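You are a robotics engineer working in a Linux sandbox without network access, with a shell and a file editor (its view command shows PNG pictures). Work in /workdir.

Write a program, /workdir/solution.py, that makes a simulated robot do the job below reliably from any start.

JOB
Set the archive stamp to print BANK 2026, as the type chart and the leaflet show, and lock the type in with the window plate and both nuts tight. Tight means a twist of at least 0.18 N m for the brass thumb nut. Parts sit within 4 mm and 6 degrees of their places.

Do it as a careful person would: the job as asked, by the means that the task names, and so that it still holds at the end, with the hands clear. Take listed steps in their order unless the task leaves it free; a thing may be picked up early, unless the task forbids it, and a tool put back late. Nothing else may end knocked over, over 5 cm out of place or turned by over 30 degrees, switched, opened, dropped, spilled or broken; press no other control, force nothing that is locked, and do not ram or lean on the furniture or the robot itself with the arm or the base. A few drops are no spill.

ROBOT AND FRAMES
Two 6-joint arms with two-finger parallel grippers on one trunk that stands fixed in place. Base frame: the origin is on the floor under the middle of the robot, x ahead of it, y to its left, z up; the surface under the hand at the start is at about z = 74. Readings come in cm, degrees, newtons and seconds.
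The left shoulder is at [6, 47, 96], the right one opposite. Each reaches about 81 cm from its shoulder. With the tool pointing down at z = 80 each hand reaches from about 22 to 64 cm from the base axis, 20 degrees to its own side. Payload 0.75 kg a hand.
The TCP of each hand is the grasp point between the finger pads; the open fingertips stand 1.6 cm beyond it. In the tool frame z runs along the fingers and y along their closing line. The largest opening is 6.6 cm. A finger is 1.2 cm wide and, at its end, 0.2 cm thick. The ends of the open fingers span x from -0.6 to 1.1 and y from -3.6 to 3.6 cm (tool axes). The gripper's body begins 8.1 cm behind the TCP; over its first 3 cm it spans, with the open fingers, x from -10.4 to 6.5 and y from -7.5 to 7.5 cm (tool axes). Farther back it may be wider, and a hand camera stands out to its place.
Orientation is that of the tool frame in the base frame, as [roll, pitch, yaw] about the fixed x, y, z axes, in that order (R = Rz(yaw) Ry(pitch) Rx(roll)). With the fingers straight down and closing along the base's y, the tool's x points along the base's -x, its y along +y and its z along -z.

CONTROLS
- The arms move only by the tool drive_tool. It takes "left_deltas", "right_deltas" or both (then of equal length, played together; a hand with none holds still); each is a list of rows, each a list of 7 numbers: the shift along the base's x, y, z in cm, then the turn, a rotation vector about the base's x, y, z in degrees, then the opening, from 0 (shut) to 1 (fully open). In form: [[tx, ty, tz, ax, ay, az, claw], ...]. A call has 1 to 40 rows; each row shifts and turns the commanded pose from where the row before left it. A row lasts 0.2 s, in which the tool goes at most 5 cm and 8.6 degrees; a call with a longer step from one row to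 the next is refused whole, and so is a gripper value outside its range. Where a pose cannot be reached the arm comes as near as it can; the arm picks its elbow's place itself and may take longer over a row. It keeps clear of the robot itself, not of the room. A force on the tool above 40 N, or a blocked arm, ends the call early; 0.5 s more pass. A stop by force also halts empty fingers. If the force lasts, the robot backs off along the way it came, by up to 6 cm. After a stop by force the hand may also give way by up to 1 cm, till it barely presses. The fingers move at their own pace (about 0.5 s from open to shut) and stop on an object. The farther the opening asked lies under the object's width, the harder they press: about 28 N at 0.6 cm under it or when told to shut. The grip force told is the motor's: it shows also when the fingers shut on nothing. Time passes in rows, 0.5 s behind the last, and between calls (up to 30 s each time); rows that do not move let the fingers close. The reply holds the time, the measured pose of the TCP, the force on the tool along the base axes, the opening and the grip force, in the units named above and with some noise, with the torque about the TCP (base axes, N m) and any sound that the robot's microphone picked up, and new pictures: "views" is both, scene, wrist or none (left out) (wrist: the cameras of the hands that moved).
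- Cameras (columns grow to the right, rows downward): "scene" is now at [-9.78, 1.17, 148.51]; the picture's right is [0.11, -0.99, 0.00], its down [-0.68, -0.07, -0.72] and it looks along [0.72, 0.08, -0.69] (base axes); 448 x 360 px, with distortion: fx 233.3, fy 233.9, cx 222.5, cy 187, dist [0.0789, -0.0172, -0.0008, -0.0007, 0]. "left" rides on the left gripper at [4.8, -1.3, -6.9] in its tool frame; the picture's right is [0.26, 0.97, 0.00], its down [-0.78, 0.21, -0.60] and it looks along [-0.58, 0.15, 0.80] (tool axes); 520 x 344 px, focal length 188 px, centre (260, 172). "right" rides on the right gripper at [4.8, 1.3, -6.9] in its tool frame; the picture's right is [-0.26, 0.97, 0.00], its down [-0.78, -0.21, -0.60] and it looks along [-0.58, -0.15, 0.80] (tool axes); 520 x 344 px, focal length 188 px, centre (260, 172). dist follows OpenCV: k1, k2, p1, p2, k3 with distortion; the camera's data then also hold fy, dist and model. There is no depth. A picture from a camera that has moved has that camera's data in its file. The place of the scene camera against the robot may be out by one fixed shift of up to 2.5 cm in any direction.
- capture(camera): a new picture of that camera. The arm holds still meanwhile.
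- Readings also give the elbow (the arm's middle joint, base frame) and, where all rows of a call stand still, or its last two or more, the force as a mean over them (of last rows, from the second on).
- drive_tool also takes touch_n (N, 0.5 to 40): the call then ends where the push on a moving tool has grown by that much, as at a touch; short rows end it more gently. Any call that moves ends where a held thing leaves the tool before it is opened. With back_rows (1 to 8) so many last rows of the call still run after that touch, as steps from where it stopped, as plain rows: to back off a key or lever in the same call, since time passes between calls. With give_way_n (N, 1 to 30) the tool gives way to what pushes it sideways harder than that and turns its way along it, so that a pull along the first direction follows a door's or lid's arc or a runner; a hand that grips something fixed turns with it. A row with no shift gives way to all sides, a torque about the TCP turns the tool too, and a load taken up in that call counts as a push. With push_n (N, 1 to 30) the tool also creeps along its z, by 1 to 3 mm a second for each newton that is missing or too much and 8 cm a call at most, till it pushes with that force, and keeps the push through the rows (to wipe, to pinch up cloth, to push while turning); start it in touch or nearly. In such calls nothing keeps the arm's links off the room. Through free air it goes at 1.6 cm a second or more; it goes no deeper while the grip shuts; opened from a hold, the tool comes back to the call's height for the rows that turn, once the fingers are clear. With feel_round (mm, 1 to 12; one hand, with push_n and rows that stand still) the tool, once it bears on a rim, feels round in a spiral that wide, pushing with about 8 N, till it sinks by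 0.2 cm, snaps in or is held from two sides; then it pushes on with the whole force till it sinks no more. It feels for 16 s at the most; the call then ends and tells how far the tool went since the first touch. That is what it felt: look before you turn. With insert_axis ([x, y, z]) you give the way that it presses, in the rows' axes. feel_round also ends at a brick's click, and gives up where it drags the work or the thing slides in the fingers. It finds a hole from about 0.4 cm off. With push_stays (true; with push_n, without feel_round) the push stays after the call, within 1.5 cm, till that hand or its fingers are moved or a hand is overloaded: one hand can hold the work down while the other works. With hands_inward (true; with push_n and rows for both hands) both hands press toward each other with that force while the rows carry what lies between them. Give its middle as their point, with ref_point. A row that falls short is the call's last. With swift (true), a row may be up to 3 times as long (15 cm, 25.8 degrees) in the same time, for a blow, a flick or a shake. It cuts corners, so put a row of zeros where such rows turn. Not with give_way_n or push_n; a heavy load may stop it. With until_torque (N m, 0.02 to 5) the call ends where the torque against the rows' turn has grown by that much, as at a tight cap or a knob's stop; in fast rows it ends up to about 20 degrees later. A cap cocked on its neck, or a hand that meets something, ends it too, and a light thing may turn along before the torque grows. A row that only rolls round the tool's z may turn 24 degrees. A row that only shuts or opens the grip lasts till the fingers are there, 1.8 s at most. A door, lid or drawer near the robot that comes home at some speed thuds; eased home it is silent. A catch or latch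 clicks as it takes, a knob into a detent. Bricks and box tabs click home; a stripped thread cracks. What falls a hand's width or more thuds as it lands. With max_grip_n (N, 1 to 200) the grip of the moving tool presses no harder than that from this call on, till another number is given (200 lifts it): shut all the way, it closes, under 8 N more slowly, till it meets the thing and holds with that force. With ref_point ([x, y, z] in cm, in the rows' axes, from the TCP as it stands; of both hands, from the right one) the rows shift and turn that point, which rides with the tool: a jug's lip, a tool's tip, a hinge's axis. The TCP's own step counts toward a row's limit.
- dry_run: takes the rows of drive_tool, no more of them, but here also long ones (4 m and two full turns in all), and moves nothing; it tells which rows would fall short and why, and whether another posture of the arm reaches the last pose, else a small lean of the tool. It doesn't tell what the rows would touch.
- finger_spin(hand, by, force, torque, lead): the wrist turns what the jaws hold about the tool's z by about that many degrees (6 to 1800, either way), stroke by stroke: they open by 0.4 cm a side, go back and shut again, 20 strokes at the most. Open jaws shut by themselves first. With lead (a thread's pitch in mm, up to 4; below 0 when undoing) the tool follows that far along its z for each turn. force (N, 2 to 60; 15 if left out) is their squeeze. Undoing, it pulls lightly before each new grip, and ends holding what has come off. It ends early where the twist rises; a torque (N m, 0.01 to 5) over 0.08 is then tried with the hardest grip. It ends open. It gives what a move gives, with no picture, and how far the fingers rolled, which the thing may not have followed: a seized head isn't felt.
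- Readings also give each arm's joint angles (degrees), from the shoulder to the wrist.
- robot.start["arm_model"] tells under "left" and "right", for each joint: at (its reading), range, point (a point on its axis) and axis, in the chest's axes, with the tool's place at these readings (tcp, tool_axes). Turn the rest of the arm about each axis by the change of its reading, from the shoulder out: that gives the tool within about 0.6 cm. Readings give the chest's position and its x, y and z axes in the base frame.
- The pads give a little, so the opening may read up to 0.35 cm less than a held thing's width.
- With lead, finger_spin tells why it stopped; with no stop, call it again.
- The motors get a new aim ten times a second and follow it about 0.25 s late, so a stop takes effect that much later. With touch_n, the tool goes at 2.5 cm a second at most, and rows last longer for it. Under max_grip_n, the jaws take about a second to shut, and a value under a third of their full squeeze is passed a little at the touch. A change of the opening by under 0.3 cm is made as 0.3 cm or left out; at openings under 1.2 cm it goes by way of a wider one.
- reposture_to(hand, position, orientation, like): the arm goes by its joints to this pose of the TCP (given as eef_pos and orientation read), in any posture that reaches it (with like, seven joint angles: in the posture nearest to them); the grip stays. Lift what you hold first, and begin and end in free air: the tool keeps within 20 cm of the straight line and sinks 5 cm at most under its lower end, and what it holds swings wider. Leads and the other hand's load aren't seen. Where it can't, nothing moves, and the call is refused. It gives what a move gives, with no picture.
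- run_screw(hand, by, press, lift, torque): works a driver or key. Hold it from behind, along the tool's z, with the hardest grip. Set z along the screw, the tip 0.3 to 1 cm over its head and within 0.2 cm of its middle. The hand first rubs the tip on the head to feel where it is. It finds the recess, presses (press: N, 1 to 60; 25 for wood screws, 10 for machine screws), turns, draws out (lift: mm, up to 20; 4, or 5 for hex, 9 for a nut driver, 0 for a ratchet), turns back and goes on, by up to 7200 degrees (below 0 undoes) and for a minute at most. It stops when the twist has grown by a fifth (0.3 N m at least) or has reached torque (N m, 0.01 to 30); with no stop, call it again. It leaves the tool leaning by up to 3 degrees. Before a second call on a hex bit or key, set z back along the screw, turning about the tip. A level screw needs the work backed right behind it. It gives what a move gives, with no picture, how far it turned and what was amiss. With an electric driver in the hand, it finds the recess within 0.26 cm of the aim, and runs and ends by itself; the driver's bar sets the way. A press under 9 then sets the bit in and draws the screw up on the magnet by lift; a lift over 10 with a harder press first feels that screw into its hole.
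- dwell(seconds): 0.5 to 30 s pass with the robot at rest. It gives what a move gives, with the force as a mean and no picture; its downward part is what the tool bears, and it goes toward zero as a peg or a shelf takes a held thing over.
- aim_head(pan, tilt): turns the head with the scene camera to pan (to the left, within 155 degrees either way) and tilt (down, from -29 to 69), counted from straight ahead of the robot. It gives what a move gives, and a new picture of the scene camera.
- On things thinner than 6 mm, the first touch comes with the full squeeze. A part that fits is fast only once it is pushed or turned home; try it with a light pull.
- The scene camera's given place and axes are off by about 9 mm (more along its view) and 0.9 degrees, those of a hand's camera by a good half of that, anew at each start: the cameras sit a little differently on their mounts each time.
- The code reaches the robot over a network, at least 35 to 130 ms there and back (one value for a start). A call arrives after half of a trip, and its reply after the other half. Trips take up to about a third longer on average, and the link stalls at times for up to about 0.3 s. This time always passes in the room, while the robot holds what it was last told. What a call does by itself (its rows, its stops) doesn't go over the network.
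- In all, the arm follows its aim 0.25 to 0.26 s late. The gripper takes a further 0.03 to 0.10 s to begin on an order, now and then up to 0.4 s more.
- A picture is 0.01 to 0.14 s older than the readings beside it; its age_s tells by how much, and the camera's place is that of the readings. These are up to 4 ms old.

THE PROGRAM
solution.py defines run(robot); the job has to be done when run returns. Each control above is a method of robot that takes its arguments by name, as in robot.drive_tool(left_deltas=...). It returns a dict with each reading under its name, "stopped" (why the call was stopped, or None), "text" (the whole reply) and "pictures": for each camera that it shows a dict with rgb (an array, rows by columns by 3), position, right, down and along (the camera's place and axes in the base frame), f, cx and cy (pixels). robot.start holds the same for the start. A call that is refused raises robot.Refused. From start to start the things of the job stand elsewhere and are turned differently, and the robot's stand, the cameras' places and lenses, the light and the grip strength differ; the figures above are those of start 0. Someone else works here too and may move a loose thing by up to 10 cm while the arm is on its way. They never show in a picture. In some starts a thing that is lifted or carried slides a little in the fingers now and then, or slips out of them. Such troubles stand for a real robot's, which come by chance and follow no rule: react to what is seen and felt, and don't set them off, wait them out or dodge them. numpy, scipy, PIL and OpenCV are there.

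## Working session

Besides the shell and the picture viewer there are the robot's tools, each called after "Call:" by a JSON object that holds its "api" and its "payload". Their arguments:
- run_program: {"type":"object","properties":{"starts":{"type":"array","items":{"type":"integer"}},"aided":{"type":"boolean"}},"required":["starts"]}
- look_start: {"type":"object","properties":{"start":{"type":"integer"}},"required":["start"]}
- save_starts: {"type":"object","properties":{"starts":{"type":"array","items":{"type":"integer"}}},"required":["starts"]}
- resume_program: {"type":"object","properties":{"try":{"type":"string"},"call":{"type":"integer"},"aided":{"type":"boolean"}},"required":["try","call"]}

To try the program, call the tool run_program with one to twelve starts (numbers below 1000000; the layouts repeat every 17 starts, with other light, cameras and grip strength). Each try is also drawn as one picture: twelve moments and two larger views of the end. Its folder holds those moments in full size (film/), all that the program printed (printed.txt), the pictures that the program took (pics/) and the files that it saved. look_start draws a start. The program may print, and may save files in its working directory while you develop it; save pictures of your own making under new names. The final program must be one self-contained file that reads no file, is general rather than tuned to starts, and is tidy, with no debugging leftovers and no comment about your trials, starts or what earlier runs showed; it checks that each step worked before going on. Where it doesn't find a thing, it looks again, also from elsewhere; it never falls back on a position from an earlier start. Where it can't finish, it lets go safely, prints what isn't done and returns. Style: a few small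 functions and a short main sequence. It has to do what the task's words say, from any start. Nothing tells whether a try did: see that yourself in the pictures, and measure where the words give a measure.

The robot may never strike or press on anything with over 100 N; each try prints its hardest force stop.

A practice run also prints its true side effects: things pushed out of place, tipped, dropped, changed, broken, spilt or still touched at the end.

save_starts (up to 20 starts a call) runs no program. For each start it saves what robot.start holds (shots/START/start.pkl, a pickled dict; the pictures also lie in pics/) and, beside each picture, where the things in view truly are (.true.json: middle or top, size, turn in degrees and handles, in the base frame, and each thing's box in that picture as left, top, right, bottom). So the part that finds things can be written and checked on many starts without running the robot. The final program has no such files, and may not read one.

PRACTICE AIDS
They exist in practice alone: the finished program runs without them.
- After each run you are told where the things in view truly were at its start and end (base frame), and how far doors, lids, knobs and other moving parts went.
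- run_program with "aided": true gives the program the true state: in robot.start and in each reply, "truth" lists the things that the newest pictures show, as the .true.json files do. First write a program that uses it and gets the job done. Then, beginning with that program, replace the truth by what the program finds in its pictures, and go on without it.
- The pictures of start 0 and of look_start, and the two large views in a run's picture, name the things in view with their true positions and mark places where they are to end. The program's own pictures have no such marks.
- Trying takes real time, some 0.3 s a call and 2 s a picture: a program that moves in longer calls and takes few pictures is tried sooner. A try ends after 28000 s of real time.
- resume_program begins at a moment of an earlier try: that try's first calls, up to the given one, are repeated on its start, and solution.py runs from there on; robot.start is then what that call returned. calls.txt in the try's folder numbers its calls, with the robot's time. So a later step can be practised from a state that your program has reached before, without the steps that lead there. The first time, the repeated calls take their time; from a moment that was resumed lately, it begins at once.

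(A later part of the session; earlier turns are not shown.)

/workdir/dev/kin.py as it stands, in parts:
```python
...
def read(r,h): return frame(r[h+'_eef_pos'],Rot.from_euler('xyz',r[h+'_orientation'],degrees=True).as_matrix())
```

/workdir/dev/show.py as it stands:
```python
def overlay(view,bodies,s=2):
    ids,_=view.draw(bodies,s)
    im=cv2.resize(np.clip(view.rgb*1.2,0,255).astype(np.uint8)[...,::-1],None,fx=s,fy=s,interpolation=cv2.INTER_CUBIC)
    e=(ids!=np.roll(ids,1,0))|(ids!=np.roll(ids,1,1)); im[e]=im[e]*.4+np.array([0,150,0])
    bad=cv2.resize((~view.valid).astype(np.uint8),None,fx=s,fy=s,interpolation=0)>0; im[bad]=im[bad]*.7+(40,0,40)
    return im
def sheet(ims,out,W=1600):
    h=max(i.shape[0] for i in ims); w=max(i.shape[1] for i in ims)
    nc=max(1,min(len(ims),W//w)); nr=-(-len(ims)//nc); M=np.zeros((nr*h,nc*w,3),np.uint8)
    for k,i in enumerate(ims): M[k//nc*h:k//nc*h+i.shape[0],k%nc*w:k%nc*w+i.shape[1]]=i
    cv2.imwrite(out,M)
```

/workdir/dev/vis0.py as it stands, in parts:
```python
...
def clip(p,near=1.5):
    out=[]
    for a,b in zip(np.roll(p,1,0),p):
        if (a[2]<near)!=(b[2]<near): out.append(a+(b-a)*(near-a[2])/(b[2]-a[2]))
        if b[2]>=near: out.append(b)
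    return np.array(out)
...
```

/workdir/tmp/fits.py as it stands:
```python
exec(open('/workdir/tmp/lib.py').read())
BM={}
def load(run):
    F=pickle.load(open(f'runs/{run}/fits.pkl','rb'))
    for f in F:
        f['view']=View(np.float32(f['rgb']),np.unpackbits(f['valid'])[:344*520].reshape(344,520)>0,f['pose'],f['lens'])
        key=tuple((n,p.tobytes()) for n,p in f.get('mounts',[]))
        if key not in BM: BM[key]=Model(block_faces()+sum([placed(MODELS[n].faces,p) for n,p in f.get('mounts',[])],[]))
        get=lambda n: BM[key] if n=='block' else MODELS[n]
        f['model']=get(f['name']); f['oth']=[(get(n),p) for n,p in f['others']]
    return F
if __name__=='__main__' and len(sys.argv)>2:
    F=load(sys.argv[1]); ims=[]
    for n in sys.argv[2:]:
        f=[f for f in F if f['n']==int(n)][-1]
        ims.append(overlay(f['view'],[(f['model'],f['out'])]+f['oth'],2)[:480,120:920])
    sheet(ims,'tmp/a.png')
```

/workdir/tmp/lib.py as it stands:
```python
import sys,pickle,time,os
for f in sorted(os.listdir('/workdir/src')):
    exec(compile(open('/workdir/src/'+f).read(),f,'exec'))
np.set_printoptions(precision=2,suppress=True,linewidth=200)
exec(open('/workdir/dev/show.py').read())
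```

Call:
{"api": "run_program", "payload": {"starts": [3,4,5,7,8,11]}}

```text
start 3: the program ran to its end; ended at 191 s after 138 calls; force stops 0; side effects: none; picture: runs/041_start3/film.png
truly, at the start (base frame, cm): letter b type middle [48.1, 34.7, 75.3], turned -90.0 degrees; letter a type middle [31.5, -10.4, 75.3], turned -131.0 degrees; letter n type middle [38.9, 45.2, 75.3], turned -106.0 degrees; letter k type middle [61.0, -9.7, 75.3], turned -129.0 degrees; type spacer middle [52.4, 25.4, 75.0], turned -114.0 degrees; figure two type middle [42.2, -19.2, 75.3], turned -93.0 degrees; figure nought type middle [36.5, 26.4, 75.3], turned -108.0 degrees; figure two type middle [45.7, 41.0, 75.3], turned -108.0 degrees; figure six type middle [35.9, -0.7, 75.3], turned -98.0 degrees; window plate middle [59.9, 25.0, 75.5], turned -84.0 degrees; brass thumb nut middle [55.6, -4.7, 74.5], turned 80.0 degrees; brass thumb nut middle [62.4, -22.4, 74.5], turned 55.0 degrees; stamp block middle [45.0, 10.0, 76.6], turned -90.0 degrees; figure five type middle [43.0, 36.5, 75.3], turned -86.0 degrees; letter x type middle [49.0, -16.5, 75.3], turned -97.0 degrees; plate rest middle [59.9, 25.0, 74.6], turned -84.0 degrees
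truly, at the end (base frame, cm): letter b type middle [31.4, 0.1, 75.3], turned -86.0 degrees; letter a type middle [31.5, -10.4, 75.3], turned -131.0 degrees; letter n type middle [38.9, 45.2, 75.3], turned -106.0 degrees; letter k type middle [61.0, -9.7, 75.3], turned -129.0 degrees; type spacer middle [52.4, 25.4, 75.0], turned -114.0 degrees; figure two type middle [42.2, -19.2, 75.3], turned -93.0 degrees; figure nought type middle [36.5, 26.4, 75.3], turned -108.0 degrees; figure two type middle [45.7, 41.0, 75.3], turned -108.0 degrees; figure six type middle [35.9, -0.7, 75.3], turned -98.0 degrees; window plate middle [59.9, 25.0, 75.5], turned -84.0 degrees; brass thumb nut middle [55.6, -4.7, 74.5], turned 80.0 degrees; brass thumb nut middle [62.4, -22.4, 74.5], turned 55.0 degrees; figure five type middle [43.0, 36.5, 75.3], turned -86.0 degrees; letter x type middle [49.0, -16.5, 75.3], turned -97.0 degrees; plate rest middle [59.9, 25.0, 74.6], turned -84.0 degrees; stamp block middle [45.1, 9.9, 76.6], turned -90.0 degrees
plate:0.49 N:0.81 2:0.83 5:0.78 0:0.79 spacer:0.69 6:0.83 nut:0.91 A:0.84 K:0.88 X:0.85 2:0.84 nut:0.93
Trouble: B was not found.
Trouble: the stamp block is not in sight.
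  above 1.56
Trouble: B does not go into the channel.
Trouble: the stamp block is not in sight.
Trouble: the stamp block is not in sight.
Not done: setting B, setting A, setting N, setting K, setting spacer, setting 2, setting 0, setting 2, setting 6, the plate, the right nut, the left nut.
cpu 17 s, pictures 52

start 4: the program ran to its end; ended at 408 s after 265 calls; force stops 0; side effects: none; picture: runs/041_start4/film.png
truly, at the start (base frame, cm): letter b type middle [37.3, 27.4, 75.3], turned -61.0 degrees; letter a type middle [35.0, -12.7, 75.3], turned -122.0 degrees; letter n type middle [30.8, 43.5, 75.3], turned -87.0 degrees; letter k type middle [40.1, -12.1, 75.3], turned -94.0 degrees; type spacer middle [30.4, 20.6, 75.0], turned -122.0 degrees; figure two type middle [56.4, -4.0, 75.3], turned -111.0 degrees; figure nought type middle [53.3, 21.3, 75.3], turned -91.0 degrees; figure two type middle [51.6, 36.3, 75.3], turned -60.0 degrees; figure six type middle [54.1, -10.1, 75.3], turned -101.0 degrees; window plate middle [60.1, 33.8, 75.5], turned -91.0 degrees; brass thumb nut middle [61.6, -5.4, 74.5], turned 65.0 degrees; brass thumb nut middle [58.3, -17.9, 74.5], turned 117.0 degrees; figure five type middle [43.0, 36.5, 75.3], turned -86.0 degrees; letter x type middle [49.0, -16.5, 75.3], turned -97.0 degrees; stamp block middle [45.0, 10.0, 76.6], turned -90.0 degrees; plate rest middle [60.1, 33.8, 74.6], turned -91.0 degrees
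truly, at the end (base frame, cm): letter b type middle [45.1, 3.3, 78.3], turned -90.0 degrees; letter a type middle [45.1, 5.2, 78.3], turned -90.0 degrees; letter n type middle [45.0, 7.1, 78.3], turned -90.0 degrees; letter k type middle [34.2, 0.4, 75.3], turned -90.0 degrees; type spacer middle [30.4, 20.6, 75.0], turned -122.0 degrees; figure two type middle [56.4, -4.0, 75.3], turned -111.0 degrees; figure nought type middle [53.3, 21.3, 75.3], turned -91.0 degrees; figure two type middle [51.6, 36.3, 75.3], turned -60.0 degrees; figure six type middle [54.1, -10.1, 75.3], turned -101.0 degrees; window plate middle [60.1, 33.8, 75.5], turned -91.0 degrees; brass thumb nut middle [61.6, -5.4, 74.5], turned 65.0 degrees; brass thumb nut middle [58.3, -17.9, 74.5], turned 117.0 degrees; figure five type middle [43.0, 36.5, 75.3], turned -86.0 degrees; plate rest middle [60.1, 33.8, 74.6], turned -91.0 degrees; letter x type middle [49.0, -16.5, 75.3], turned -97.0 degrees; stamp block middle [45.1, 9.9, 76.6], turned -90.0 degrees
plate:0.56 N:0.85 5:0.82 2:0.85 B:0.86 0:0.86 spacer:0.75 2:0.87 nut:0.89 6:0.86 K:0.83 A:0.85 X:0.86 nut:0.93
  above 0.17
SET B 0.93 [-0.02 -0.05 0.02 0.17 2.06 0.16]
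  above 0.99
Trouble: A does not go into the channel.
  above 0.18
SET A 0.92 [-0.02 0.02 0.11 0.13 0.18 -0.76]
  above 0.16
SET N 0.92 [-0.08 0.04 -0.14 -0.86 1.86 -0.23]
Trouble: K is no longer where it was.
  above 0.90
Trouble: K does not go into the channel.
  above 0.89
Trouble: K does not go into the channel.
  above 0.88
Trouble: K does not go into the channel.
  above 0.91
Trouble: K does not go into the channel.
Not done: setting K, setting spacer, setting 2, setting 0, setting 2, setting 6, the plate, the right nut, the left nut.
cpu 25 s, pictures 76

start 5: the program ran to its end; ended at 984 s after 557 calls; force stops 0; side effects: none; picture: runs/041_start5/film.png
truly, at the start (base frame, cm): letter b type middle [48.4, 34.9, 75.3], turned -80.0 degrees; letter a type middle [54.4, -11.7, 75.3], turned -106.0 degrees; letter n type middle [32.9, 35.6, 75.3], turned -52.0 degrees; letter k type middle [38.1, -23.1, 75.3], turned -65.0 degrees; type spacer middle [32.1, 20.4, 75.0], turned -67.0 degrees; figure two type middle [36.1, -4.5, 75.3], turned -131.0 degrees; figure nought type middle [53.1, 33.5, 75.3], turned -96.0 degrees; figure two type middle [46.8, 40.2, 75.3], turned -92.0 degrees; figure six type middle [52.0, -1.9, 75.3], turned -93.0 degrees; window plate middle [60.3, 38.4, 75.5], turned -90.0 degrees; brass thumb nut middle [60.1, -12.5, 74.5], turned 68.0 degrees; brass thumb nut middle [66.2, -18.7, 74.5], turned 91.0 degrees; figure five type middle [43.0, 36.5, 75.3], turned -86.0 degrees; stamp block middle [45.0, 10.0, 76.6], turned -90.0 degrees; plate rest middle [60.3, 38.4, 74.6], turned -90.0 degrees; letter x type middle [49.0, -16.5, 75.3], turned -97.0 degrees
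truly, at the end (base frame, cm): letter b type middle [45.0, 3.5, 78.3], turned -90.0 degrees; letter a type middle [45.0, 5.3, 78.3], turned -90.0 degrees; letter n type middle [45.0, 7.2, 78.3], turned -90.0 degrees; letter k type middle [45.0, 9.1, 78.3], turned -90.0 degrees; figure two type middle [45.0, 14.9, 78.3], turned -90.0 degrees; figure nought type middle [45.0, 13.3, 78.3], turned -90.0 degrees; figure two type middle [45.0, 11.8, 78.3], turned -90.0 degrees; figure six type middle [45.1, 16.5, 78.3], turned -90.0 degrees; window plate middle [45.1, 10.1, 78.0], turned -90.0 degrees; brass thumb nut middle [44.9, -1.2, 78.7], turned 80.0 degrees; brass thumb nut middle [45.1, 21.4, 78.7], turned 26.0 degrees; figure five type middle [43.0, 36.5, 75.3], turned -86.0 degrees; plate rest middle [60.3, 38.4, 74.6], turned -90.0 degrees; letter x type middle [49.0, -16.5, 75.3], turned -97.0 degrees; stamp block middle [45.0, 10.1, 76.6], turned -90.0 degrees
0 0.02 -0.22 0.01 -0.02]
  wiggled [-0.18 0.47 -0.04]
SET plate 0.70 [0.05 0.20 0.08 0.13 -0.06 -0.08]
  brass 1.1336199
  land [0.00 0.00] [0.04 -0.02 -0.63]
   -> [0.05 -0.09 -0.72]
  play 0.022360679774994244
  turned 159.39749215344997 [0.05 -0.08 -0.77] [-0.09 -0.17 -0.82]
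  nut 0.72 [-0.06 -0.17 -0.02] [-0.07 -0.08 0.15] 2.48
  stroke False 159.21776880939206 0.5799999999999983 0.02 28.6
  nut 0.72 [0.02 -0.01 -0.01] [0.14 0.07 0.03] 2.49
  stroke False 159.30438776381587 0.4913283975529481 0.0 29.0
  nut 0.67 [-0.01 -0.04 -0.01] [0.08 0.05 0.03] 2.49
  stroke False 159.1592428618933 0.40263273428521984 0.06 29.1
  nut 0.64 [0.07 0.12 -0.01] [-0.03 -0.02 -0.02] 2.44
  stroke False 158.9276097654629 0.3139773890458031 0.04 28.8
  nut 0.62 [-0.02 -0.09 -0.01] [-0.02 -0.07 -0.31] 2.49
  stroke False 159.5259514831415 0.2253863863331702 0.04 29.1
  nut 0.62 [0.00 -0.01 -0.01] [-0.01 -0.05 -0.35] 2.49
  stroke False 159.4275893485528 0.13662917758784943 0.06 29.3
  nut 0.63 [-0.06 0.04 -0.01] [-0.03 -0.03 -0.03] 2.44
  stroke True -75.32325400545513 0.047899291657699905 0.05 28.8
  nut 0.64 [0.02 0.01 -0.01] [0.04 0.15 -0.12] 2.42
  nut 0.66 [0.10 0.05 -0.01] [-0.04 0.06 -0.01] 2.42
  tight 0.21 -40.980141368463855
  brass 3.8339198
  NUT -0.1739177798573195
  brass 1.1325408
  land [0.00 0.00] [0.07 -0.08 0.13]
   -> [-0.22 -0.07 -0.27]
  play 0.02828427124746381
  turned 159.4427992889337 [-0.21 -0.03 -0.39] [-0.13 -0.11 -0.56]
  nut 0.79 [-0.21 -0.20 0.04] [0.01 -0.07 -0.17] 2.49
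  stroke False 159.25798529504246 0.5799999999999983 0.02 29.3
  nut 0.78 [-0.00 -0.01 0.03] [0.04 -0.04 -0.11] 2.49
  stroke False 159.08891804598952 0.49131722630693275 0.0 28.9
  nut 0.77 [-0.02 -0.02 0.02] [-0.05 -0.02 -0.14] 2.42
  stroke False 159.12872689170567 0.4026814157385985 0.03 29.2
  nut 0.74 [-0.06 -0.01 0.02] [0.03 -0.15 0.06] 2.49
  stroke False 159.42190007196703 0.3140345471575756 0.09 29.0
  nut 0.71 [0.03 0.04 0.02] [0.03 -0.10 0.06] 2.5
  stroke False 159.16458706857793 0.22530624158203238 0.1 29.1
  nut 0.69 [0.00 -0.02 0.00] [-0.03 -0.04 -0.01] 2.43
  stroke False 159.03201174453727 0.1366494118407644 0.04 28.7
  nut 0.65 [0.01 -0.00 0.01] [0.04 -0.10 0.00] 2.49
  stroke True -47.556789336482886 0.04802940857838678 0.02 29.0
  nut 0.73 [-0.04 0.11 0.01] [0.01 0.04 0.01] 2.43
  nut 0.73 [0.14 -0.02 0.01] [0.03 -0.01 0.04] 2.42
  tight 0.21 -40.56180554476765
  brass 3.725105
  NUT 0.046246997908298226
The stamp is set and locked.
cpu 36 s, pictures 119

start 7: the program ran to its end; ended at 592 s after 394 calls; force stops 0; side effects: none; picture: runs/041_start7/film.png
truly, at the start (base frame, cm): letter b type middle [39.1, 40.7, 75.3], turned -72.0 degrees; letter a type middle [42.2, -10.6, 75.3], turned -83.0 degrees; letter n type middle [32.8, 29.9, 75.3], turned -63.0 degrees; letter k type middle [49.2, -26.7, 75.3], turned -117.0 degrees; type spacer middle [38.5, 30.4, 75.0], turned -59.0 degrees; figure two type middle [34.1, -16.9, 75.3], turned -113.0 degrees; figure nought type middle [53.3, 23.2, 75.3], turned -76.0 degrees; figure two type middle [52.2, 34.4, 75.3], turned -66.0 degrees; figure six type middle [50.0, -10.0, 75.3], turned -100.0 degrees; window plate middle [60.7, 27.0, 75.5], turned -96.0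 degrees; brass thumb nut middle [57.6, -1.7, 74.5], turned 114.0 degrees; brass thumb nut middle [56.7, -23.9, 74.5], turned 71.0 degrees; figure five type middle [43.0, 36.5, 75.3], turned -86.0 degrees; stamp block middle [45.0, 10.0, 76.6], turned -90.0 degrees; letter x type middle [49.0, -16.5, 75.3], turned -97.0 degrees; plate rest middle [60.7, 27.0, 74.6], turned -96.0 degrees
truly, at the end (base frame, cm): letter b type middle [44.9, 3.3, 78.3], turned -90.0 degrees; letter a type middle [44.9, 5.2, 78.3], turned -90.0 degrees; letter n type middle [44.9, 7.1, 78.3], turned -90.0 degrees; letter k type middle [44.9, 8.9, 78.3], turned -90.0 degrees; type spacer middle [32.0, 0.7, 75.0], turned -83.0 degrees; figure two type middle [34.1, -16.9, 75.3], turned -113.0 degrees; figure nought type middle [53.3, 23.2, 75.3], turned -76.0 degrees; figure two type middle [52.2, 34.4, 75.3], turned -66.0 degrees; figure six type middle [50.0, -10.0, 75.3], turned -100.0 degrees; window plate middle [60.7, 27.0, 75.5], turned -96.0 degrees; brass thumb nut middle [57.6, -1.7, 74.5], turned 114.0 degrees; brass thumb nut middle [56.7, -23.9, 74.5], turned 71.0 degrees; figure five type middle [43.0, 36.5, 75.3], turned -86.0 degrees; letter x type middle [49.0, -16.5, 75.3], turned -97.0 degrees; plate rest middle [60.7, 27.0, 74.6], turned -96.0 degrees; stamp block middle [44.9, 9.9, 76.6], turned -90.0 degrees
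plate:0.43 B:0.83 5:0.82 2:0.85 N:0.83 spacer:0.81 0:0.84 spacer:0.49 spacer:0.48 nut:0.89 6:0.84 A:0.81 X:0.83 2:0.86 nut:0.93 K:0.86
  above -0.59
SET B 0.94 [-0.07 -0.16 -0.26 0.88 0.15 0.70]
  above -0.06
SET A 0.92 [-0.02 0.03 0.11 0.47 1.38 -0.57]
  above -0.03
SET N 0.94 [-0.00 0.04 0.09 -0.02 1.18 -0.23]
  above -0.02
SET K 0.93 [-0.01 0.04 0.12 0.17 1.13 0.39]
Trouble: stopped in row 19 (left hand): the held thing left the tool; the commanded pose is now the measured one.
Trouble: the fingers missed spacer.
Trouble: the fingers missed spacer.
Trouble: the fingers missed spacer.
Trouble: the fingers missed spacer.
Not done: setting spacer, setting 2, setting 0, setting 2, setting 6, the plate, the right nut, the left nut.
cpu 41 s, pictures 140

start 8: the program ran to its end; ended at 458 s after 323 calls; force stops 0; side effects: none; picture: runs/041_start8/film.png
truly, at the start (base frame, cm): letter b type middle [36.9, 32.6, 75.3], turned -113.0 degrees; letter a type middle [31.8, -1.7, 75.3], turned -103.0 degrees; letter n type middle [30.4, 41.2, 75.3], turned -86.0 degrees; letter k type middle [41.0, -9.6, 75.3], turned -104.0 degrees; type spacer middle [34.0, 23.2, 75.0], turned -49.0 degrees; figure two type middle [39.8, -14.5, 75.3], turned -105.0 degrees; figure nought type middle [60.4, 17.9, 75.3], turned -51.0 degrees; figure two type middle [37.8, 38.3, 75.3], turned -70.0 degrees; figure six type middle [54.8, -4.1, 75.3], turned -120.0 degrees; window plate middle [57.2, 34.7, 75.5], turned -82.0 degrees; brass thumb nut middle [55.8, -12.6, 74.5], turned 75.0 degrees; brass thumb nut middle [57.6, -22.0, 74.5], turned 108.0 degrees; figure five type middle [43.0, 36.5, 75.3], turned -86.0 degrees; plate rest middle [57.2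, 34.7, 74.6], turned -82.0 degrees; stamp block middle [45.0, 10.0, 76.6], turned -90.0 degrees; leaflet middle [76.0, 38.5, 87.3], turned -85.0 degrees
truly, at the end (base frame, cm): letter b type middle [45.0, 3.3, 78.3], turned -90.0 degrees; letter a type middle [44.9, 5.2, 78.3], turned -90.0 degrees; letter n type middle [45.0, 7.0, 78.3], turned -90.0 degrees; letter k type middle [45.0, 8.9, 78.3], turned -90.0 degrees; type spacer middle [45.0, 10.3, 78.0], turned -90.0 degrees; figure two type middle [39.8, -14.5, 75.3], turned -105.0 degrees; figure nought type middle [60.4, 17.9, 75.3], turned -51.0 degrees; figure two type middle [37.8, 38.3, 75.3], turned -70.0 degrees; figure six type middle [54.8, -4.1, 75.3], turned -120.0 degrees; window plate middle [57.2, 34.7, 75.5], turned -82.0 degrees; brass thumb nut middle [55.8, -12.6, 74.5], turned 75.0 degrees; brass thumb nut middle [57.6, -22.0, 74.5], turned 108.0 degrees; figure five type middle [43.0, 36.5, 75.3], turned -86.0 degrees; plate rest middle [57.2, 34.7, 74.6], turned -82.0 degrees; letter x type middle [49.0, -16.5, 75.3], turned -97.0 degrees; stamp block middle [44.9, 9.9, 76.6], turned -90.0 degrees
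plate:0.52 N:0.80 2:0.82 5:0.81 B:0.82 spacer:0.77 0:0.86 A:0.85 6:0.86 K:0.81 nut:0.88 2:0.79 X:0.84 nut:0.93
Trouble: the stamp block is not in sight.
  above -0.41
SET B 0.93 [-0.02 -0.01 0.03 0.08 2.33 0.26]
  above 0.10
SET A 0.91 [-0.04 0.05 0.07 0.15 0.47 0.29]
  above 0.09
SET N 0.92 [-0.05 -0.10 -0.09 -0.75 1.27 -0.04]
  above 0.11
SET K 0.90 [-0.07 0.11 -0.05 -1.38 1.70 -0.08]
Trouble: the stamp block is not in sight.
  above -0.16
SET spacer 0.75 [-0.30 0.09 0.26 -1.33 9.41 -3.33]
Trouble: the fingers missed spacer.
Trouble: spacer was not found.
Trouble: spacer was not found.
Trouble: spacer is no longer where it was.
Not done: setting spacer, setting 2, setting 0, setting 2, setting 6, the plate, the right nut, the left nut.
cpu 39 s, pictures 114

start 11: the program ran to its end; ended at 673 s after 409 calls; force stops 0; side effects: none; picture: runs/041_start11/film.png
truly, at the start (base frame, cm): letter b type middle [48.1, 36.4, 75.3], turned -86.0 degrees; letter a type middle [29.6, 0.2, 75.3], turned -66.0 degrees; letter n type middle [34.2, 33.6, 75.3], turned -56.0 degrees; letter k type middle [58.2, -21.8, 75.3], turned -125.0 degrees; type spacer middle [40.0, 29.8, 75.0], turned -89.0 degrees; figure two type middle [34.7, -15.5, 75.3], turned -102.0 degrees; figure nought type middle [48.6, 32.5, 75.3], turned -95.0 degrees; figure two type middle [39.9, 46.5, 75.3], turned -118.0 degrees; figure six type middle [41.9, -9.0, 75.3], turned -102.0 degrees; window plate middle [56.7, 33.7, 75.5], turned -96.0 degrees; brass thumb nut middle [53.5, -3.9, 74.5], turned 110.0 degrees; brass thumb nut middle [67.7, -12.5, 74.5], turned 126.0 degrees; stamp block middle [45.0, 10.0, 76.6], turned -90.0 degrees; letter x type middle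 [49.0, -16.5, 75.3], turned -97.0 degrees; figure five type middle [43.0, 36.5, 75.3], turned -86.0 degrees; plate rest middle [56.7, 33.7, 74.6], turned -96.0 degrees
truly, at the end (base frame, cm): letter b type middle [45.0, 3.3, 78.3], turned -90.0 degrees; letter a type middle [45.0, 5.2, 78.3], turned -90.0 degrees; letter n type middle [45.0, 7.1, 78.3], turned -90.0 degrees; letter k type middle [45.0, 8.9, 78.3], turned -90.0 degrees; figure two type middle [45.0, 15.0, 78.3], turned -90.0 degrees; figure nought type middle [45.0, 13.4, 78.3], turned -91.0 degrees; figure two type middle [45.2, 11.6, 78.6], turned -90.0 degrees; figure six type middle [45.0, 16.6, 78.3], turned -90.0 degrees; window plate middle [50.6, 10.2, 75.0], turned -90.0 degrees; brass thumb nut middle [53.5, -3.9, 74.5], turned 110.0 degrees; brass thumb nut middle [67.7, -12.5, 74.5], turned 126.0 degrees; figure five type middle [43.0, 36.5, 75.3], turned -86.0 degrees; plate rest middle [56.7, 33.7, 74.6], turned -96.0 degrees; letter x type middle [49.0, -16.5, 75.3], turned -97.0 degrees; stamp block middle [45.0, 9.9, 76.6], turned -90.0 degrees
plate:0.63 2:0.82 5:0.79 B:0.84 N:0.84 0:0.76 spacer:0.77 spacer:0.50 A:0.87 nut:0.91 6:0.82 nut:0.85 2:0.84 X:0.84 K:0.86
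  above -0.18
SET B 0.93 [-0.10 0.07 -0.25 -0.31 1.41 0.26]
  above -0.13
SET A 0.91 [-0.00 0.02 0.09 0.50 1.11 -0.18]
Trouble: N is no longer where it was.
  above -0.08
SET N 0.92 [-0.03 0.05 0.07 0.35 1.42 -0.04]
  above -0.05
SET K 0.92 [-0.02 0.05 0.13 0.15 1.18 0.12]
  above 1.03
Trouble: spacer does not go into the channel.
  above -0.17
SET spacer 0.80 [-0.07 0.05 0.18 -1.48 1.32 0.07]
  above -0.18
SET 2 0.92 [-0.07 -0.06 -0.06 0.11 1.72 0.21]
  above -0.15
SET 0 0.92 [-0.02 -0.01 -0.07 -0.34 0.87 0.84]
  above -0.18
SET 2 0.93 [-0.02 -0.09 -0.11 -0.25 1.37 0.10]
  above -0.08
SET 6 0.94 [-0.04 0.04 0.10 0.39 0.75 -0.01]
  plate [0.30 -0.55 1.38 9.00 -1.50] [0.67 -0.25 1.76 -1.57 8.60 0.26]
  plate [-0.30 -0.05 1.28] [0.02 -0.10 1.98 -0.82 -0.59 0.15]
  plate [-0.05 0.05 1.00] [0.12 -0.14 1.99 -0.82 -0.58 0.25]
Trouble: stopped in row 16 (left hand): the held thing left the tool; the commanded pose is now the measured one.
Trouble: plate is not in the fingers as it should be.
Trouble: plate is not in the fingers as it should be.
Trouble: plate is not in the fingers as it should be.
Trouble: plate is not in the fingers as it should be.
Trouble: there is no room for plate.
Not done: the plate, the right nut, the left nut.
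cpu 38 s, pictures 111
```

```bash
cd /workdir && ls runs | tail -7 && grep -n "fit\|error\|Trouble\|above\|STOPPED\|grip" runs/041_start3/dev.txt | cut -c1-150 | tail -60
```

```text
040_start10
041_start11
041_start3
041_start4
041_start5
041_start7
041_start8
86:[46]    fit block 0.74 [0.17 -0.21 0.14 2.21 -2.73 -0.01]
87:[46]    error l [0.68 0.47 -0.26 -2.01 2.88 -0.05]
90:[46] Trouble: B was not found.
91:[47]    grip 6.6 6.6
92:[48]    grip 6.6 6.6
165:[92]    fit B 0.95 [0.00 0.01 0.13 0.09 1.32 -0.02]
166:[92]    error l [0.45 0.51 -0.42 -2.23 1.58 -0.08]
168:[94]    fit B 0.93 [0.04 0.08 -0.04 -0.19 0.17 -0.38]
169:[94]    error l [0.43 0.49 -0.38 -2.06 1.38 -0.08]
171:[96]    grip 0 2.09
174:[99]    fit block 0.77 [0.59 -0.54 0.10 -0.01 -0.91 0.02]
175:[99]    error l [0.02 1.06 -0.48 -1.99 2.29 -0.09]
176:[99]    fit B 0.90 [-0.02 0.11 -0.09 0.21 -0.20 0.15]
181:[104]    fit block 0.10 [-0.09 -0.06 0.19 0.02 0.24 -0.08]
182:[104] Trouble: the stamp block is not in sight.
184:[106]    grip 6.6 6.6
186:[108]    fit block 0.76 [0.11 0.02 0.02 -0.13 -0.88 0.07]
187:[108]    error l [0.05 1.01 -0.52 -1.79 3.17 -0.14]
188:[108]    fit B 0.91 [-0.01 0.07 -0.20 1.35 0.05 0.25]
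190:[110]    fit block 0.51 [0.36 -0.17 -1.01 0.10 0.02 -0.81]
191:[110]    error l [-0.21 1.22 0.49 -1.92 3.14 0.67]
192:[110]    fit B 0.89 [-0.00 0.01 0.02 -0.06 0.02 0.16]
199:[116]   above 1.56
200:[116] Trouble: B does not go into the channel.
202:[118]    grip 6.6 6.6
204:[120]    fit block 0.74 [-0.30 0.12 0.91 -0.09 -0.48 0.50]
205:[120]    error l [0.06 1.06 -0.44 -1.77 3.62 0.19]
206:[120]    fit B 0.66 [-0.03 0.49 0.24 7.49 -0.05 0.11]
209:[123]    fit block 0.27 [0.27 -0.08 -0.18 0.09 0.08 -0.54]
210:[123] Trouble: the stamp block is not in sight.
212:[125]    grip 6.6 6.6
214:[127]    fit block 0.76 [0.01 0.02 0.01 0.18 -0.47 -0.00]
215:[127]    error l [0.13 1.07 -0.42 -1.92 4.10 0.20]
216:[127]    fit B 0.91 [0.01 0.00 -0.07 4.22 0.24 0.10]
218:[129]    fit block 0.36 [0.20 -0.01 -0.02 0.06 0.06 -0.59]
219:[129] Trouble: the stamp block is not in sight.
221:[131]    fit B 0.90 [-0.01 0.01 0.01 0.05 0.14 0.12]
223:[134]    grip 3.8899999999999997 3.89
225:[136]    grip 6.6 6.6
227:[138]    grip 6.6 6.6
```

```bash
cd /workdir && grep -n "Trouble" runs/041_start4/dev.txt | cut -c1-120; awk '/CHECKPOINT 3/{f=1} f' runs/041_start4/dev.txt | grep -v recognise | cut -c1-105 | sed -n '58,125p'
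```

```text
172:[102] Trouble: A does not go into the channel.
261:[159] Trouble: K is no longer where it was.
365:[220] Trouble: K does not go into the channel.
383:[232] Trouble: K does not go into the channel.
401:[244] Trouble: K does not go into the channel.
419:[256] Trouble: K does not go into the channel.
[212]    fit K 0.89 [-0.02 -0.02 -0.07 0.26 0.06 0.13]
[213]   l to [43.99 9.71 81.44] off [0.06 -0.09 -0.07 0.12 0.46 -0.03] w 2.1 sag [0.12 -0.53 -2.15 -0.25 
[214]    fit block 0.71 [0.03 -0.03 -0.03 -0.14 -0.44 0.43]
[214]    error l [-1.04 -0.53 -0.37 0.35 -2.95 -1.07]
[214]    fit K 0.88 [-0.01 0.02 0.05 -0.32 0.02 0.15]
[215]   l to [44.01 9.57 81.19] off [0.20 0.06 -0.00 -0.11 -0.07 0.06] w 2.1 sag [0.07 -0.95 -1.44 0.01 0
[216]   l to [44.01 9.57 79.84] off [0.21 0.00 0.57 -0.22 -0.57 0.18] w 2.1 sag [0.07 -0.95 -1.44 0.01 0.
[217]   l to [43.26 9.58 79.84] off [0.52 0.11 0.50 -0.63 -0.77 0.17] w 2.1 sag [0.07 -0.95 -1.44 0.01 0.
[218]   l to [43.78 9.57 79.62] off [0.42 -0.13 1.13 -0.75 -1.28 -0.10] w 2.1 sag [0.07 -0.95 -1.44 0.01 
[219]   l to [44.12 8.77 79.77] off [0.43 0.21 1.02 -0.67 -0.88 0.49] w 2.1 sag [0.07 -0.95 -1.44 0.01 0.
[220]   l to [44.12 8.87 79.37] off [0.54 -0.07 1.40 -0.87 -1.18 0.39] w 2.1 sag [0.07 -0.95 -1.44 0.01 0
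[220]   above 0.90
[220] Trouble: K does not go into the channel.
[221]   l to [44.66 8.81 84.77] off [-0.01 0.02 -0.37 0.11 0.20 -0.21] w 2.1 sag [0.07 -0.95 -1.44 0.01 0
[222]    grip 6.6 6.6
[223]   l to [44.01 5.67 83.69] off [0.02 0.10 0.02 0.08 -0.08 0.17] w 2.1 sag [0.05 -1.12 -1.45 0.04 0.5
[224]    fit block 0.86 [0.00 -0.15 0.04 -0.07 0.21 -0.43]
[224]    error l [-1.04 -0.40 -0.42 0.44 -3.16 -0.64]
[224]    fit K 0.90 [0.01 0.08 -0.02 2.75 -0.07 0.02]
[225]   l to [43.99 9.73 81.42] off [-0.02 -0.06 0.05 -0.07 -0.01 -0.16] w 2.1 sag [0.04 -1.06 -1.54 -0.0
[226]    fit block 0.74 [0.08 -0.01 -0.03 0.01 -0.30 0.46]
[226]    error l [-1.09 -0.39 -0.38 0.41 -2.86 -1.10]
[226]    fit K 0.88 [-0.00 0.02 0.03 -0.12 -0.07 0.06]
[227]   l to [44.00 9.61 81.19] off [0.06 0.13 0.03 -0.05 -0.08 -0.05] w 2.1 sag [0.07 -1.03 -1.53 0.04 0
[228]   l to [44.00 9.61 79.84] off [0.12 0.12 0.58 -0.19 -0.48 0.58] w 2.1 sag [0.07 -1.03 -1.53 0.04 0.
[229]   l to [43.25 9.61 79.84] off [0.60 0.11 0.53 -0.27 -0.88 0.11] w 2.1 sag [0.07 -1.03 -1.53 0.04 0.
[230]   l to [43.78 9.61 79.62] off [0.48 -0.25 1.17 -1.07 -1.41 0.08] w 2.1 sag [0.07 -1.03 -1.53 0.04 0
[231]   l to [44.12 8.81 79.77] off [0.39 0.16 1.02 -0.39 -0.73 0.75] w 2.1 sag [0.07 -1.03 -1.53 0.04 0.
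[232]   l to [44.12 8.91 79.37] off [0.41 0.05 1.39 -0.77 -1.12 0.07] w 2.1 sag [0.07 -1.03 -1.53 0.04 0.
[232]   above 0.89
[232] Trouble: K does not go into the channel.
[233]   l to [44.53 8.95 84.76] off [0.08 0.09 -0.15 0.18 -0.10 0.42] w 2.1 sag [0.07 -1.03 -1.53 0.04 0.
[234]    grip 6.6 6.6
[235]   l to [44.00 5.71 83.69] off [-0.06 0.11 0.07 0.04 -0.28 0.07] w 2.1 sag [0.05 -1.08 -1.56 -0.06 0
[236]    fit block 0.86 [-0.03 0.03 0.03 0.09 0.29 -0.40]
[236]    error l [-1.07 -0.41 -0.40 0.34 -3.15 -0.69]
[236]    fit K 0.90 [0.01 0.10 -0.01 2.97 -0.15 -0.07]
[237]   l to [44.00 9.76 81.40] off [0.02 -0.05 0.08 -0.35 0.13 -0.03] w 2.1 sag [0.07 -0.88 -1.88 -0.20 
[238]    fit block 0.71 [0.09 -0.02 -0.03 -0.10 -0.28 0.41]
[238]    error l [-1.13 -0.40 -0.37 0.42 -2.87 -1.11]
[238]    fit K 0.90 [-0.00 0.02 0.04 -0.34 -0.10 0.07]
[239]   l to [44.01 9.62 81.16] off [0.06 -0.00 -0.08 -0.03 -0.00 -0.06] w 2.1 sag [-0.02 -0.83 -1.86 0.1
[240]   l to [44.01 9.62 79.81] off [0.12 -0.10 0.60 -0.25 -0.29 0.07] w 2.1 sag [-0.02 -0.83 -1.86 0.17 
[241]   l to [43.26 9.63 79.81] off [0.43 -0.03 0.48 -0.07 -0.79 0.24] w 2.1 sag [-0.02 -0.83 -1.86 0.17 
[242]   l to [43.78 9.62 79.59] off [0.30 -0.37 1.17 -0.83 -1.18 -0.15] w 2.1 sag [-0.02 -0.83 -1.86 0.17
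[243]   l to [44.13 8.82 79.74] off [0.21 0.11 1.02 -0.14 -0.59 0.20] w 2.1 sag [-0.02 -0.83 -1.86 0.17 0
[244]   l to [44.13 8.92 79.34] off [0.23 0.01 1.38 -0.52 -0.88 -0.17] w 2.1 sag [-0.02 -0.83 -1.86 0.17 
[244]   above 0.88
[244] Trouble: K does not go into the channel.
[245]   l to [44.36 8.93 84.72] off [0.01 0.13 -0.29 0.20 -0.10 -0.08] w 2.1 sag [-0.02 -0.83 -1.86 0.17 
[246]    grip 6.6 6.6
[247]   l to [44.01 5.72 83.66] off [-0.04 -0.00 0.00 0.25 -0.21 0.28] w 2.1 sag [-0.03 -0.87 -2.04 0.08 
[248]    fit block 0.86 [-0.02 0.03 0.02 0.04 0.29 -0.44]
[248]    error l [-1.12 -0.42 -0.39 0.40 -3.16 -0.67]
[248]    fit K 0.90 [0.02 0.08 -0.00 2.74 -0.27 -0.13]
[249]   l to [44.01 9.78 81.36] off [-0.03 -0.13 0.03 -0.18 0.10 -0.40] w 2.1 sag [0.11 -0.84 -2.08 -0.29
[250]    fit block 0.69 [0.08 -0.05 0.01 -0.13 -0.28 0.47]
[250]    error l [-1.17 -0.39 -0.40 0.51 -2.88 -1.14]
[250]    fit K 0.89 [-0.00 0.02 0.03 -0.23 -0.16 -0.03]
[251]   l to [44.03 9.65 81.14] off [-0.13 0.25 -0.39 0.38 0.49 0.05] w 2.1 sag [0.13 -0.90 -1.95 0.01 0.
[252]   l to [44.03 9.65 79.79] off [-0.02 0.09 0.56 0.06 0.20 0.28] w 2.1 sag [0.13 -0.90 -1.95 0.01 0.9
[253]   l to [43.28 9.65 79.79] off [0.57 0.10 0.53 -0.27 -0.48 0.49] w 2.1 sag [0.13 -0.90 -1.95 0.01 0.
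[254]   l to [43.79 9.65 79.57] off [0.42 -0.27 1.18 -0.95 -1.14 0.12] w 2.1 sag [0.13 -0.90 -1.95 0.01 0
[255]   l to [44.13 8.85 79.72] off [0.42 0.19 1.05 -0.46 -0.55 0.33] w 2.1 sag [0.13 -0.90 -1.95 0.01 0.
[256]   l to [44.14 8.95 79.32] off [0.46 0.04 1.41 -0.55 -0.75 0.17] w 2.1 sag [0.13 -0.90 -1.95 0.01 0.
[256]   above 0.91
[256] Trouble: K does not go into the channel.
[257]   l to [33.03 0.94 78.32] off [-0.01 0.01 0.00 0.14 -0.15 0.19] w 2.1 sag [0.13 -0.90 -1.95 0.01 0.
```

```bash
cd /workdir && cat > tmp/fb.py <<'EOF'
exec(open('tmp/fits.py').read().split('if __name__')[0])
# RUN:n,n  -> raw picture and overlay of the block fit + load
ims=[]
for a in sys.argv[1:]:
    run,ns=a.split(':'); F=load(run)
    for n in ns.split(','):
        fs=[f for f in F if f['n']==int(n)]; b=fs[0]; v=b['view']
        raw=cv2.resize(np.clip(v.rgb*1.2,0,255).astype(np.uint8)[...,::-1],None,fx=2,fy=2,interpolation=cv2.INTER_CUBIC)
        ims+= [raw[:520,120:920],overlay(v,[(b['model'],b['out'])]+b['oth'],2)[:520,120:920]]
sheet(ims,'tmp/a.png')
EOF
python tmp/fb.py 041_start3:99,104,110; sed -n 170,198p runs/041_start3/dev.txt | cut -c1-110
```

```text
[95]   l to [48.69 34.77 76.90] off [-0.09 0.01 -0.06 -0.07 0.17 0.14] w 3.79 sag [0.16 -1.02 -0.41 -0.03 0.04
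[96]    grip 0 2.09
[97]   l to [48.62 34.83 80.30] off [0.11 -0.00 -0.25 0.12 0.27 -0.60] w 2.09 sag [0.15 -1.03 -0.46 0.05 0.03 
[98]   l to [45.07 0.26 83.62] off [-0.02 0.00 -0.34 0.42 0.14 0.22] w 2.09 sag [0.14 -1.30 -0.24 0.03 -0.05 0
[99]    fit block 0.77 [0.59 -0.54 0.10 -0.01 -0.91 0.02]
[99]    error l [0.02 1.06 -0.48 -1.99 2.29 -0.09]
[99]    fit B 0.90 [-0.02 0.11 -0.09 0.21 -0.20 0.15]
[100]   l to [45.08 4.17 81.41] off [0.01 0.23 0.22 -0.01 -0.11 0.23] w 2.09 sag [0.19 -1.89 0.43 -0.10 -0.48 
[101]   l to [45.08 4.17 81.41] off [-0.02 -0.19 -0.00 -0.10 0.28 -0.28] w 2.09 sag [0.10 -1.37 -0.27 -0.19 -0
[102]   l to [45.08 4.17 81.41] off [-0.15 0.11 -0.70 0.31 0.26 0.01] w 2.09 sag [0.12 -1.54 0.09 -0.02 -0.47 
[103]   l to [45.08 4.17 81.41] off [-0.00 0.12 -0.32 0.39 0.23 -0.49] w 2.09 sag [0.14 -1.74 -0.15 -0.05 -0.2
[104]    fit block 0.10 [-0.09 -0.06 0.19 0.02 0.24 -0.08]
[104] Trouble: the stamp block is not in sight.
[105]   l to [45.16 4.15 85.11] off [-0.02 0.05 -0.33 -0.06 0.14 0.04] w 2.09 sag [0.10 -1.89 -0.12 -0.04 -0.2
[106]    grip 6.6 6.6
[107]   l to [45.08 0.17 83.71] off [-0.04 -0.10 0.29 -0.23 -0.20 0.04] w 2.09 sag [0.07 -1.93 -0.33 0.02 -0.0
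[108]    fit block 0.76 [0.11 0.02 0.02 -0.13 -0.88 0.07]
[108]    error l [0.05 1.01 -0.52 -1.79 3.17 -0.14]
[108]    fit B 0.91 [-0.01 0.07 -0.20 1.35 0.05 0.25]
[109]   l to [45.05 4.18 81.61] off [0.10 0.04 0.01 0.19 0.11 0.12] w 2.09 sag [0.15 -1.67 -0.43 -0.02 0.03 0.
[110]    fit block 0.51 [0.36 -0.17 -1.01 0.10 0.02 -0.81]
[110]    error l [-0.21 1.22 0.49 -1.92 3.14 0.67]
[110]    fit B 0.89 [-0.00 0.01 0.02 -0.06 0.02 0.16]
[111]   l to [45.05 4.07 81.40] off [0.12 0.01 0.30 -0.30 -0.28 0.02] w 2.09 sag [0.08 -1.87 0.01 -0.01 -0.38 
[112]   l to [45.05 4.07 80.05] off [0.20 -0.20 1.61 -0.69 -1.06 -0.22] w 2.09 sag [0.08 -1.87 0.01 -0.01 -0.3
[113]   l to [44.30 4.12 80.05] off [0.88 -0.23 1.60 -1.34 -1.69 -0.04] w 2.09 sag [0.08 -1.87 0.01 -0.01 -0.3
[114]   l to [44.85 4.08 79.83] off [0.74 -0.07 1.77 -1.14 -1.81 0.09] w 2.09 sag [0.08 -1.87 0.01 -0.01 -0.38
[115]   l to [45.15 3.26 79.98] off [0.59 0.32 1.65 -0.45 -0.86 0.29] w 2.09 sag [0.08 -1.87 0.01 -0.01 -0.38 
[116]   l to [45.15 3.36 79.58] off [0.62 0.16 2.06 -0.56 -1.05 0.31] w 2.09 sag [0.08 -1.87 0.01 -0.01 -0.38 
```

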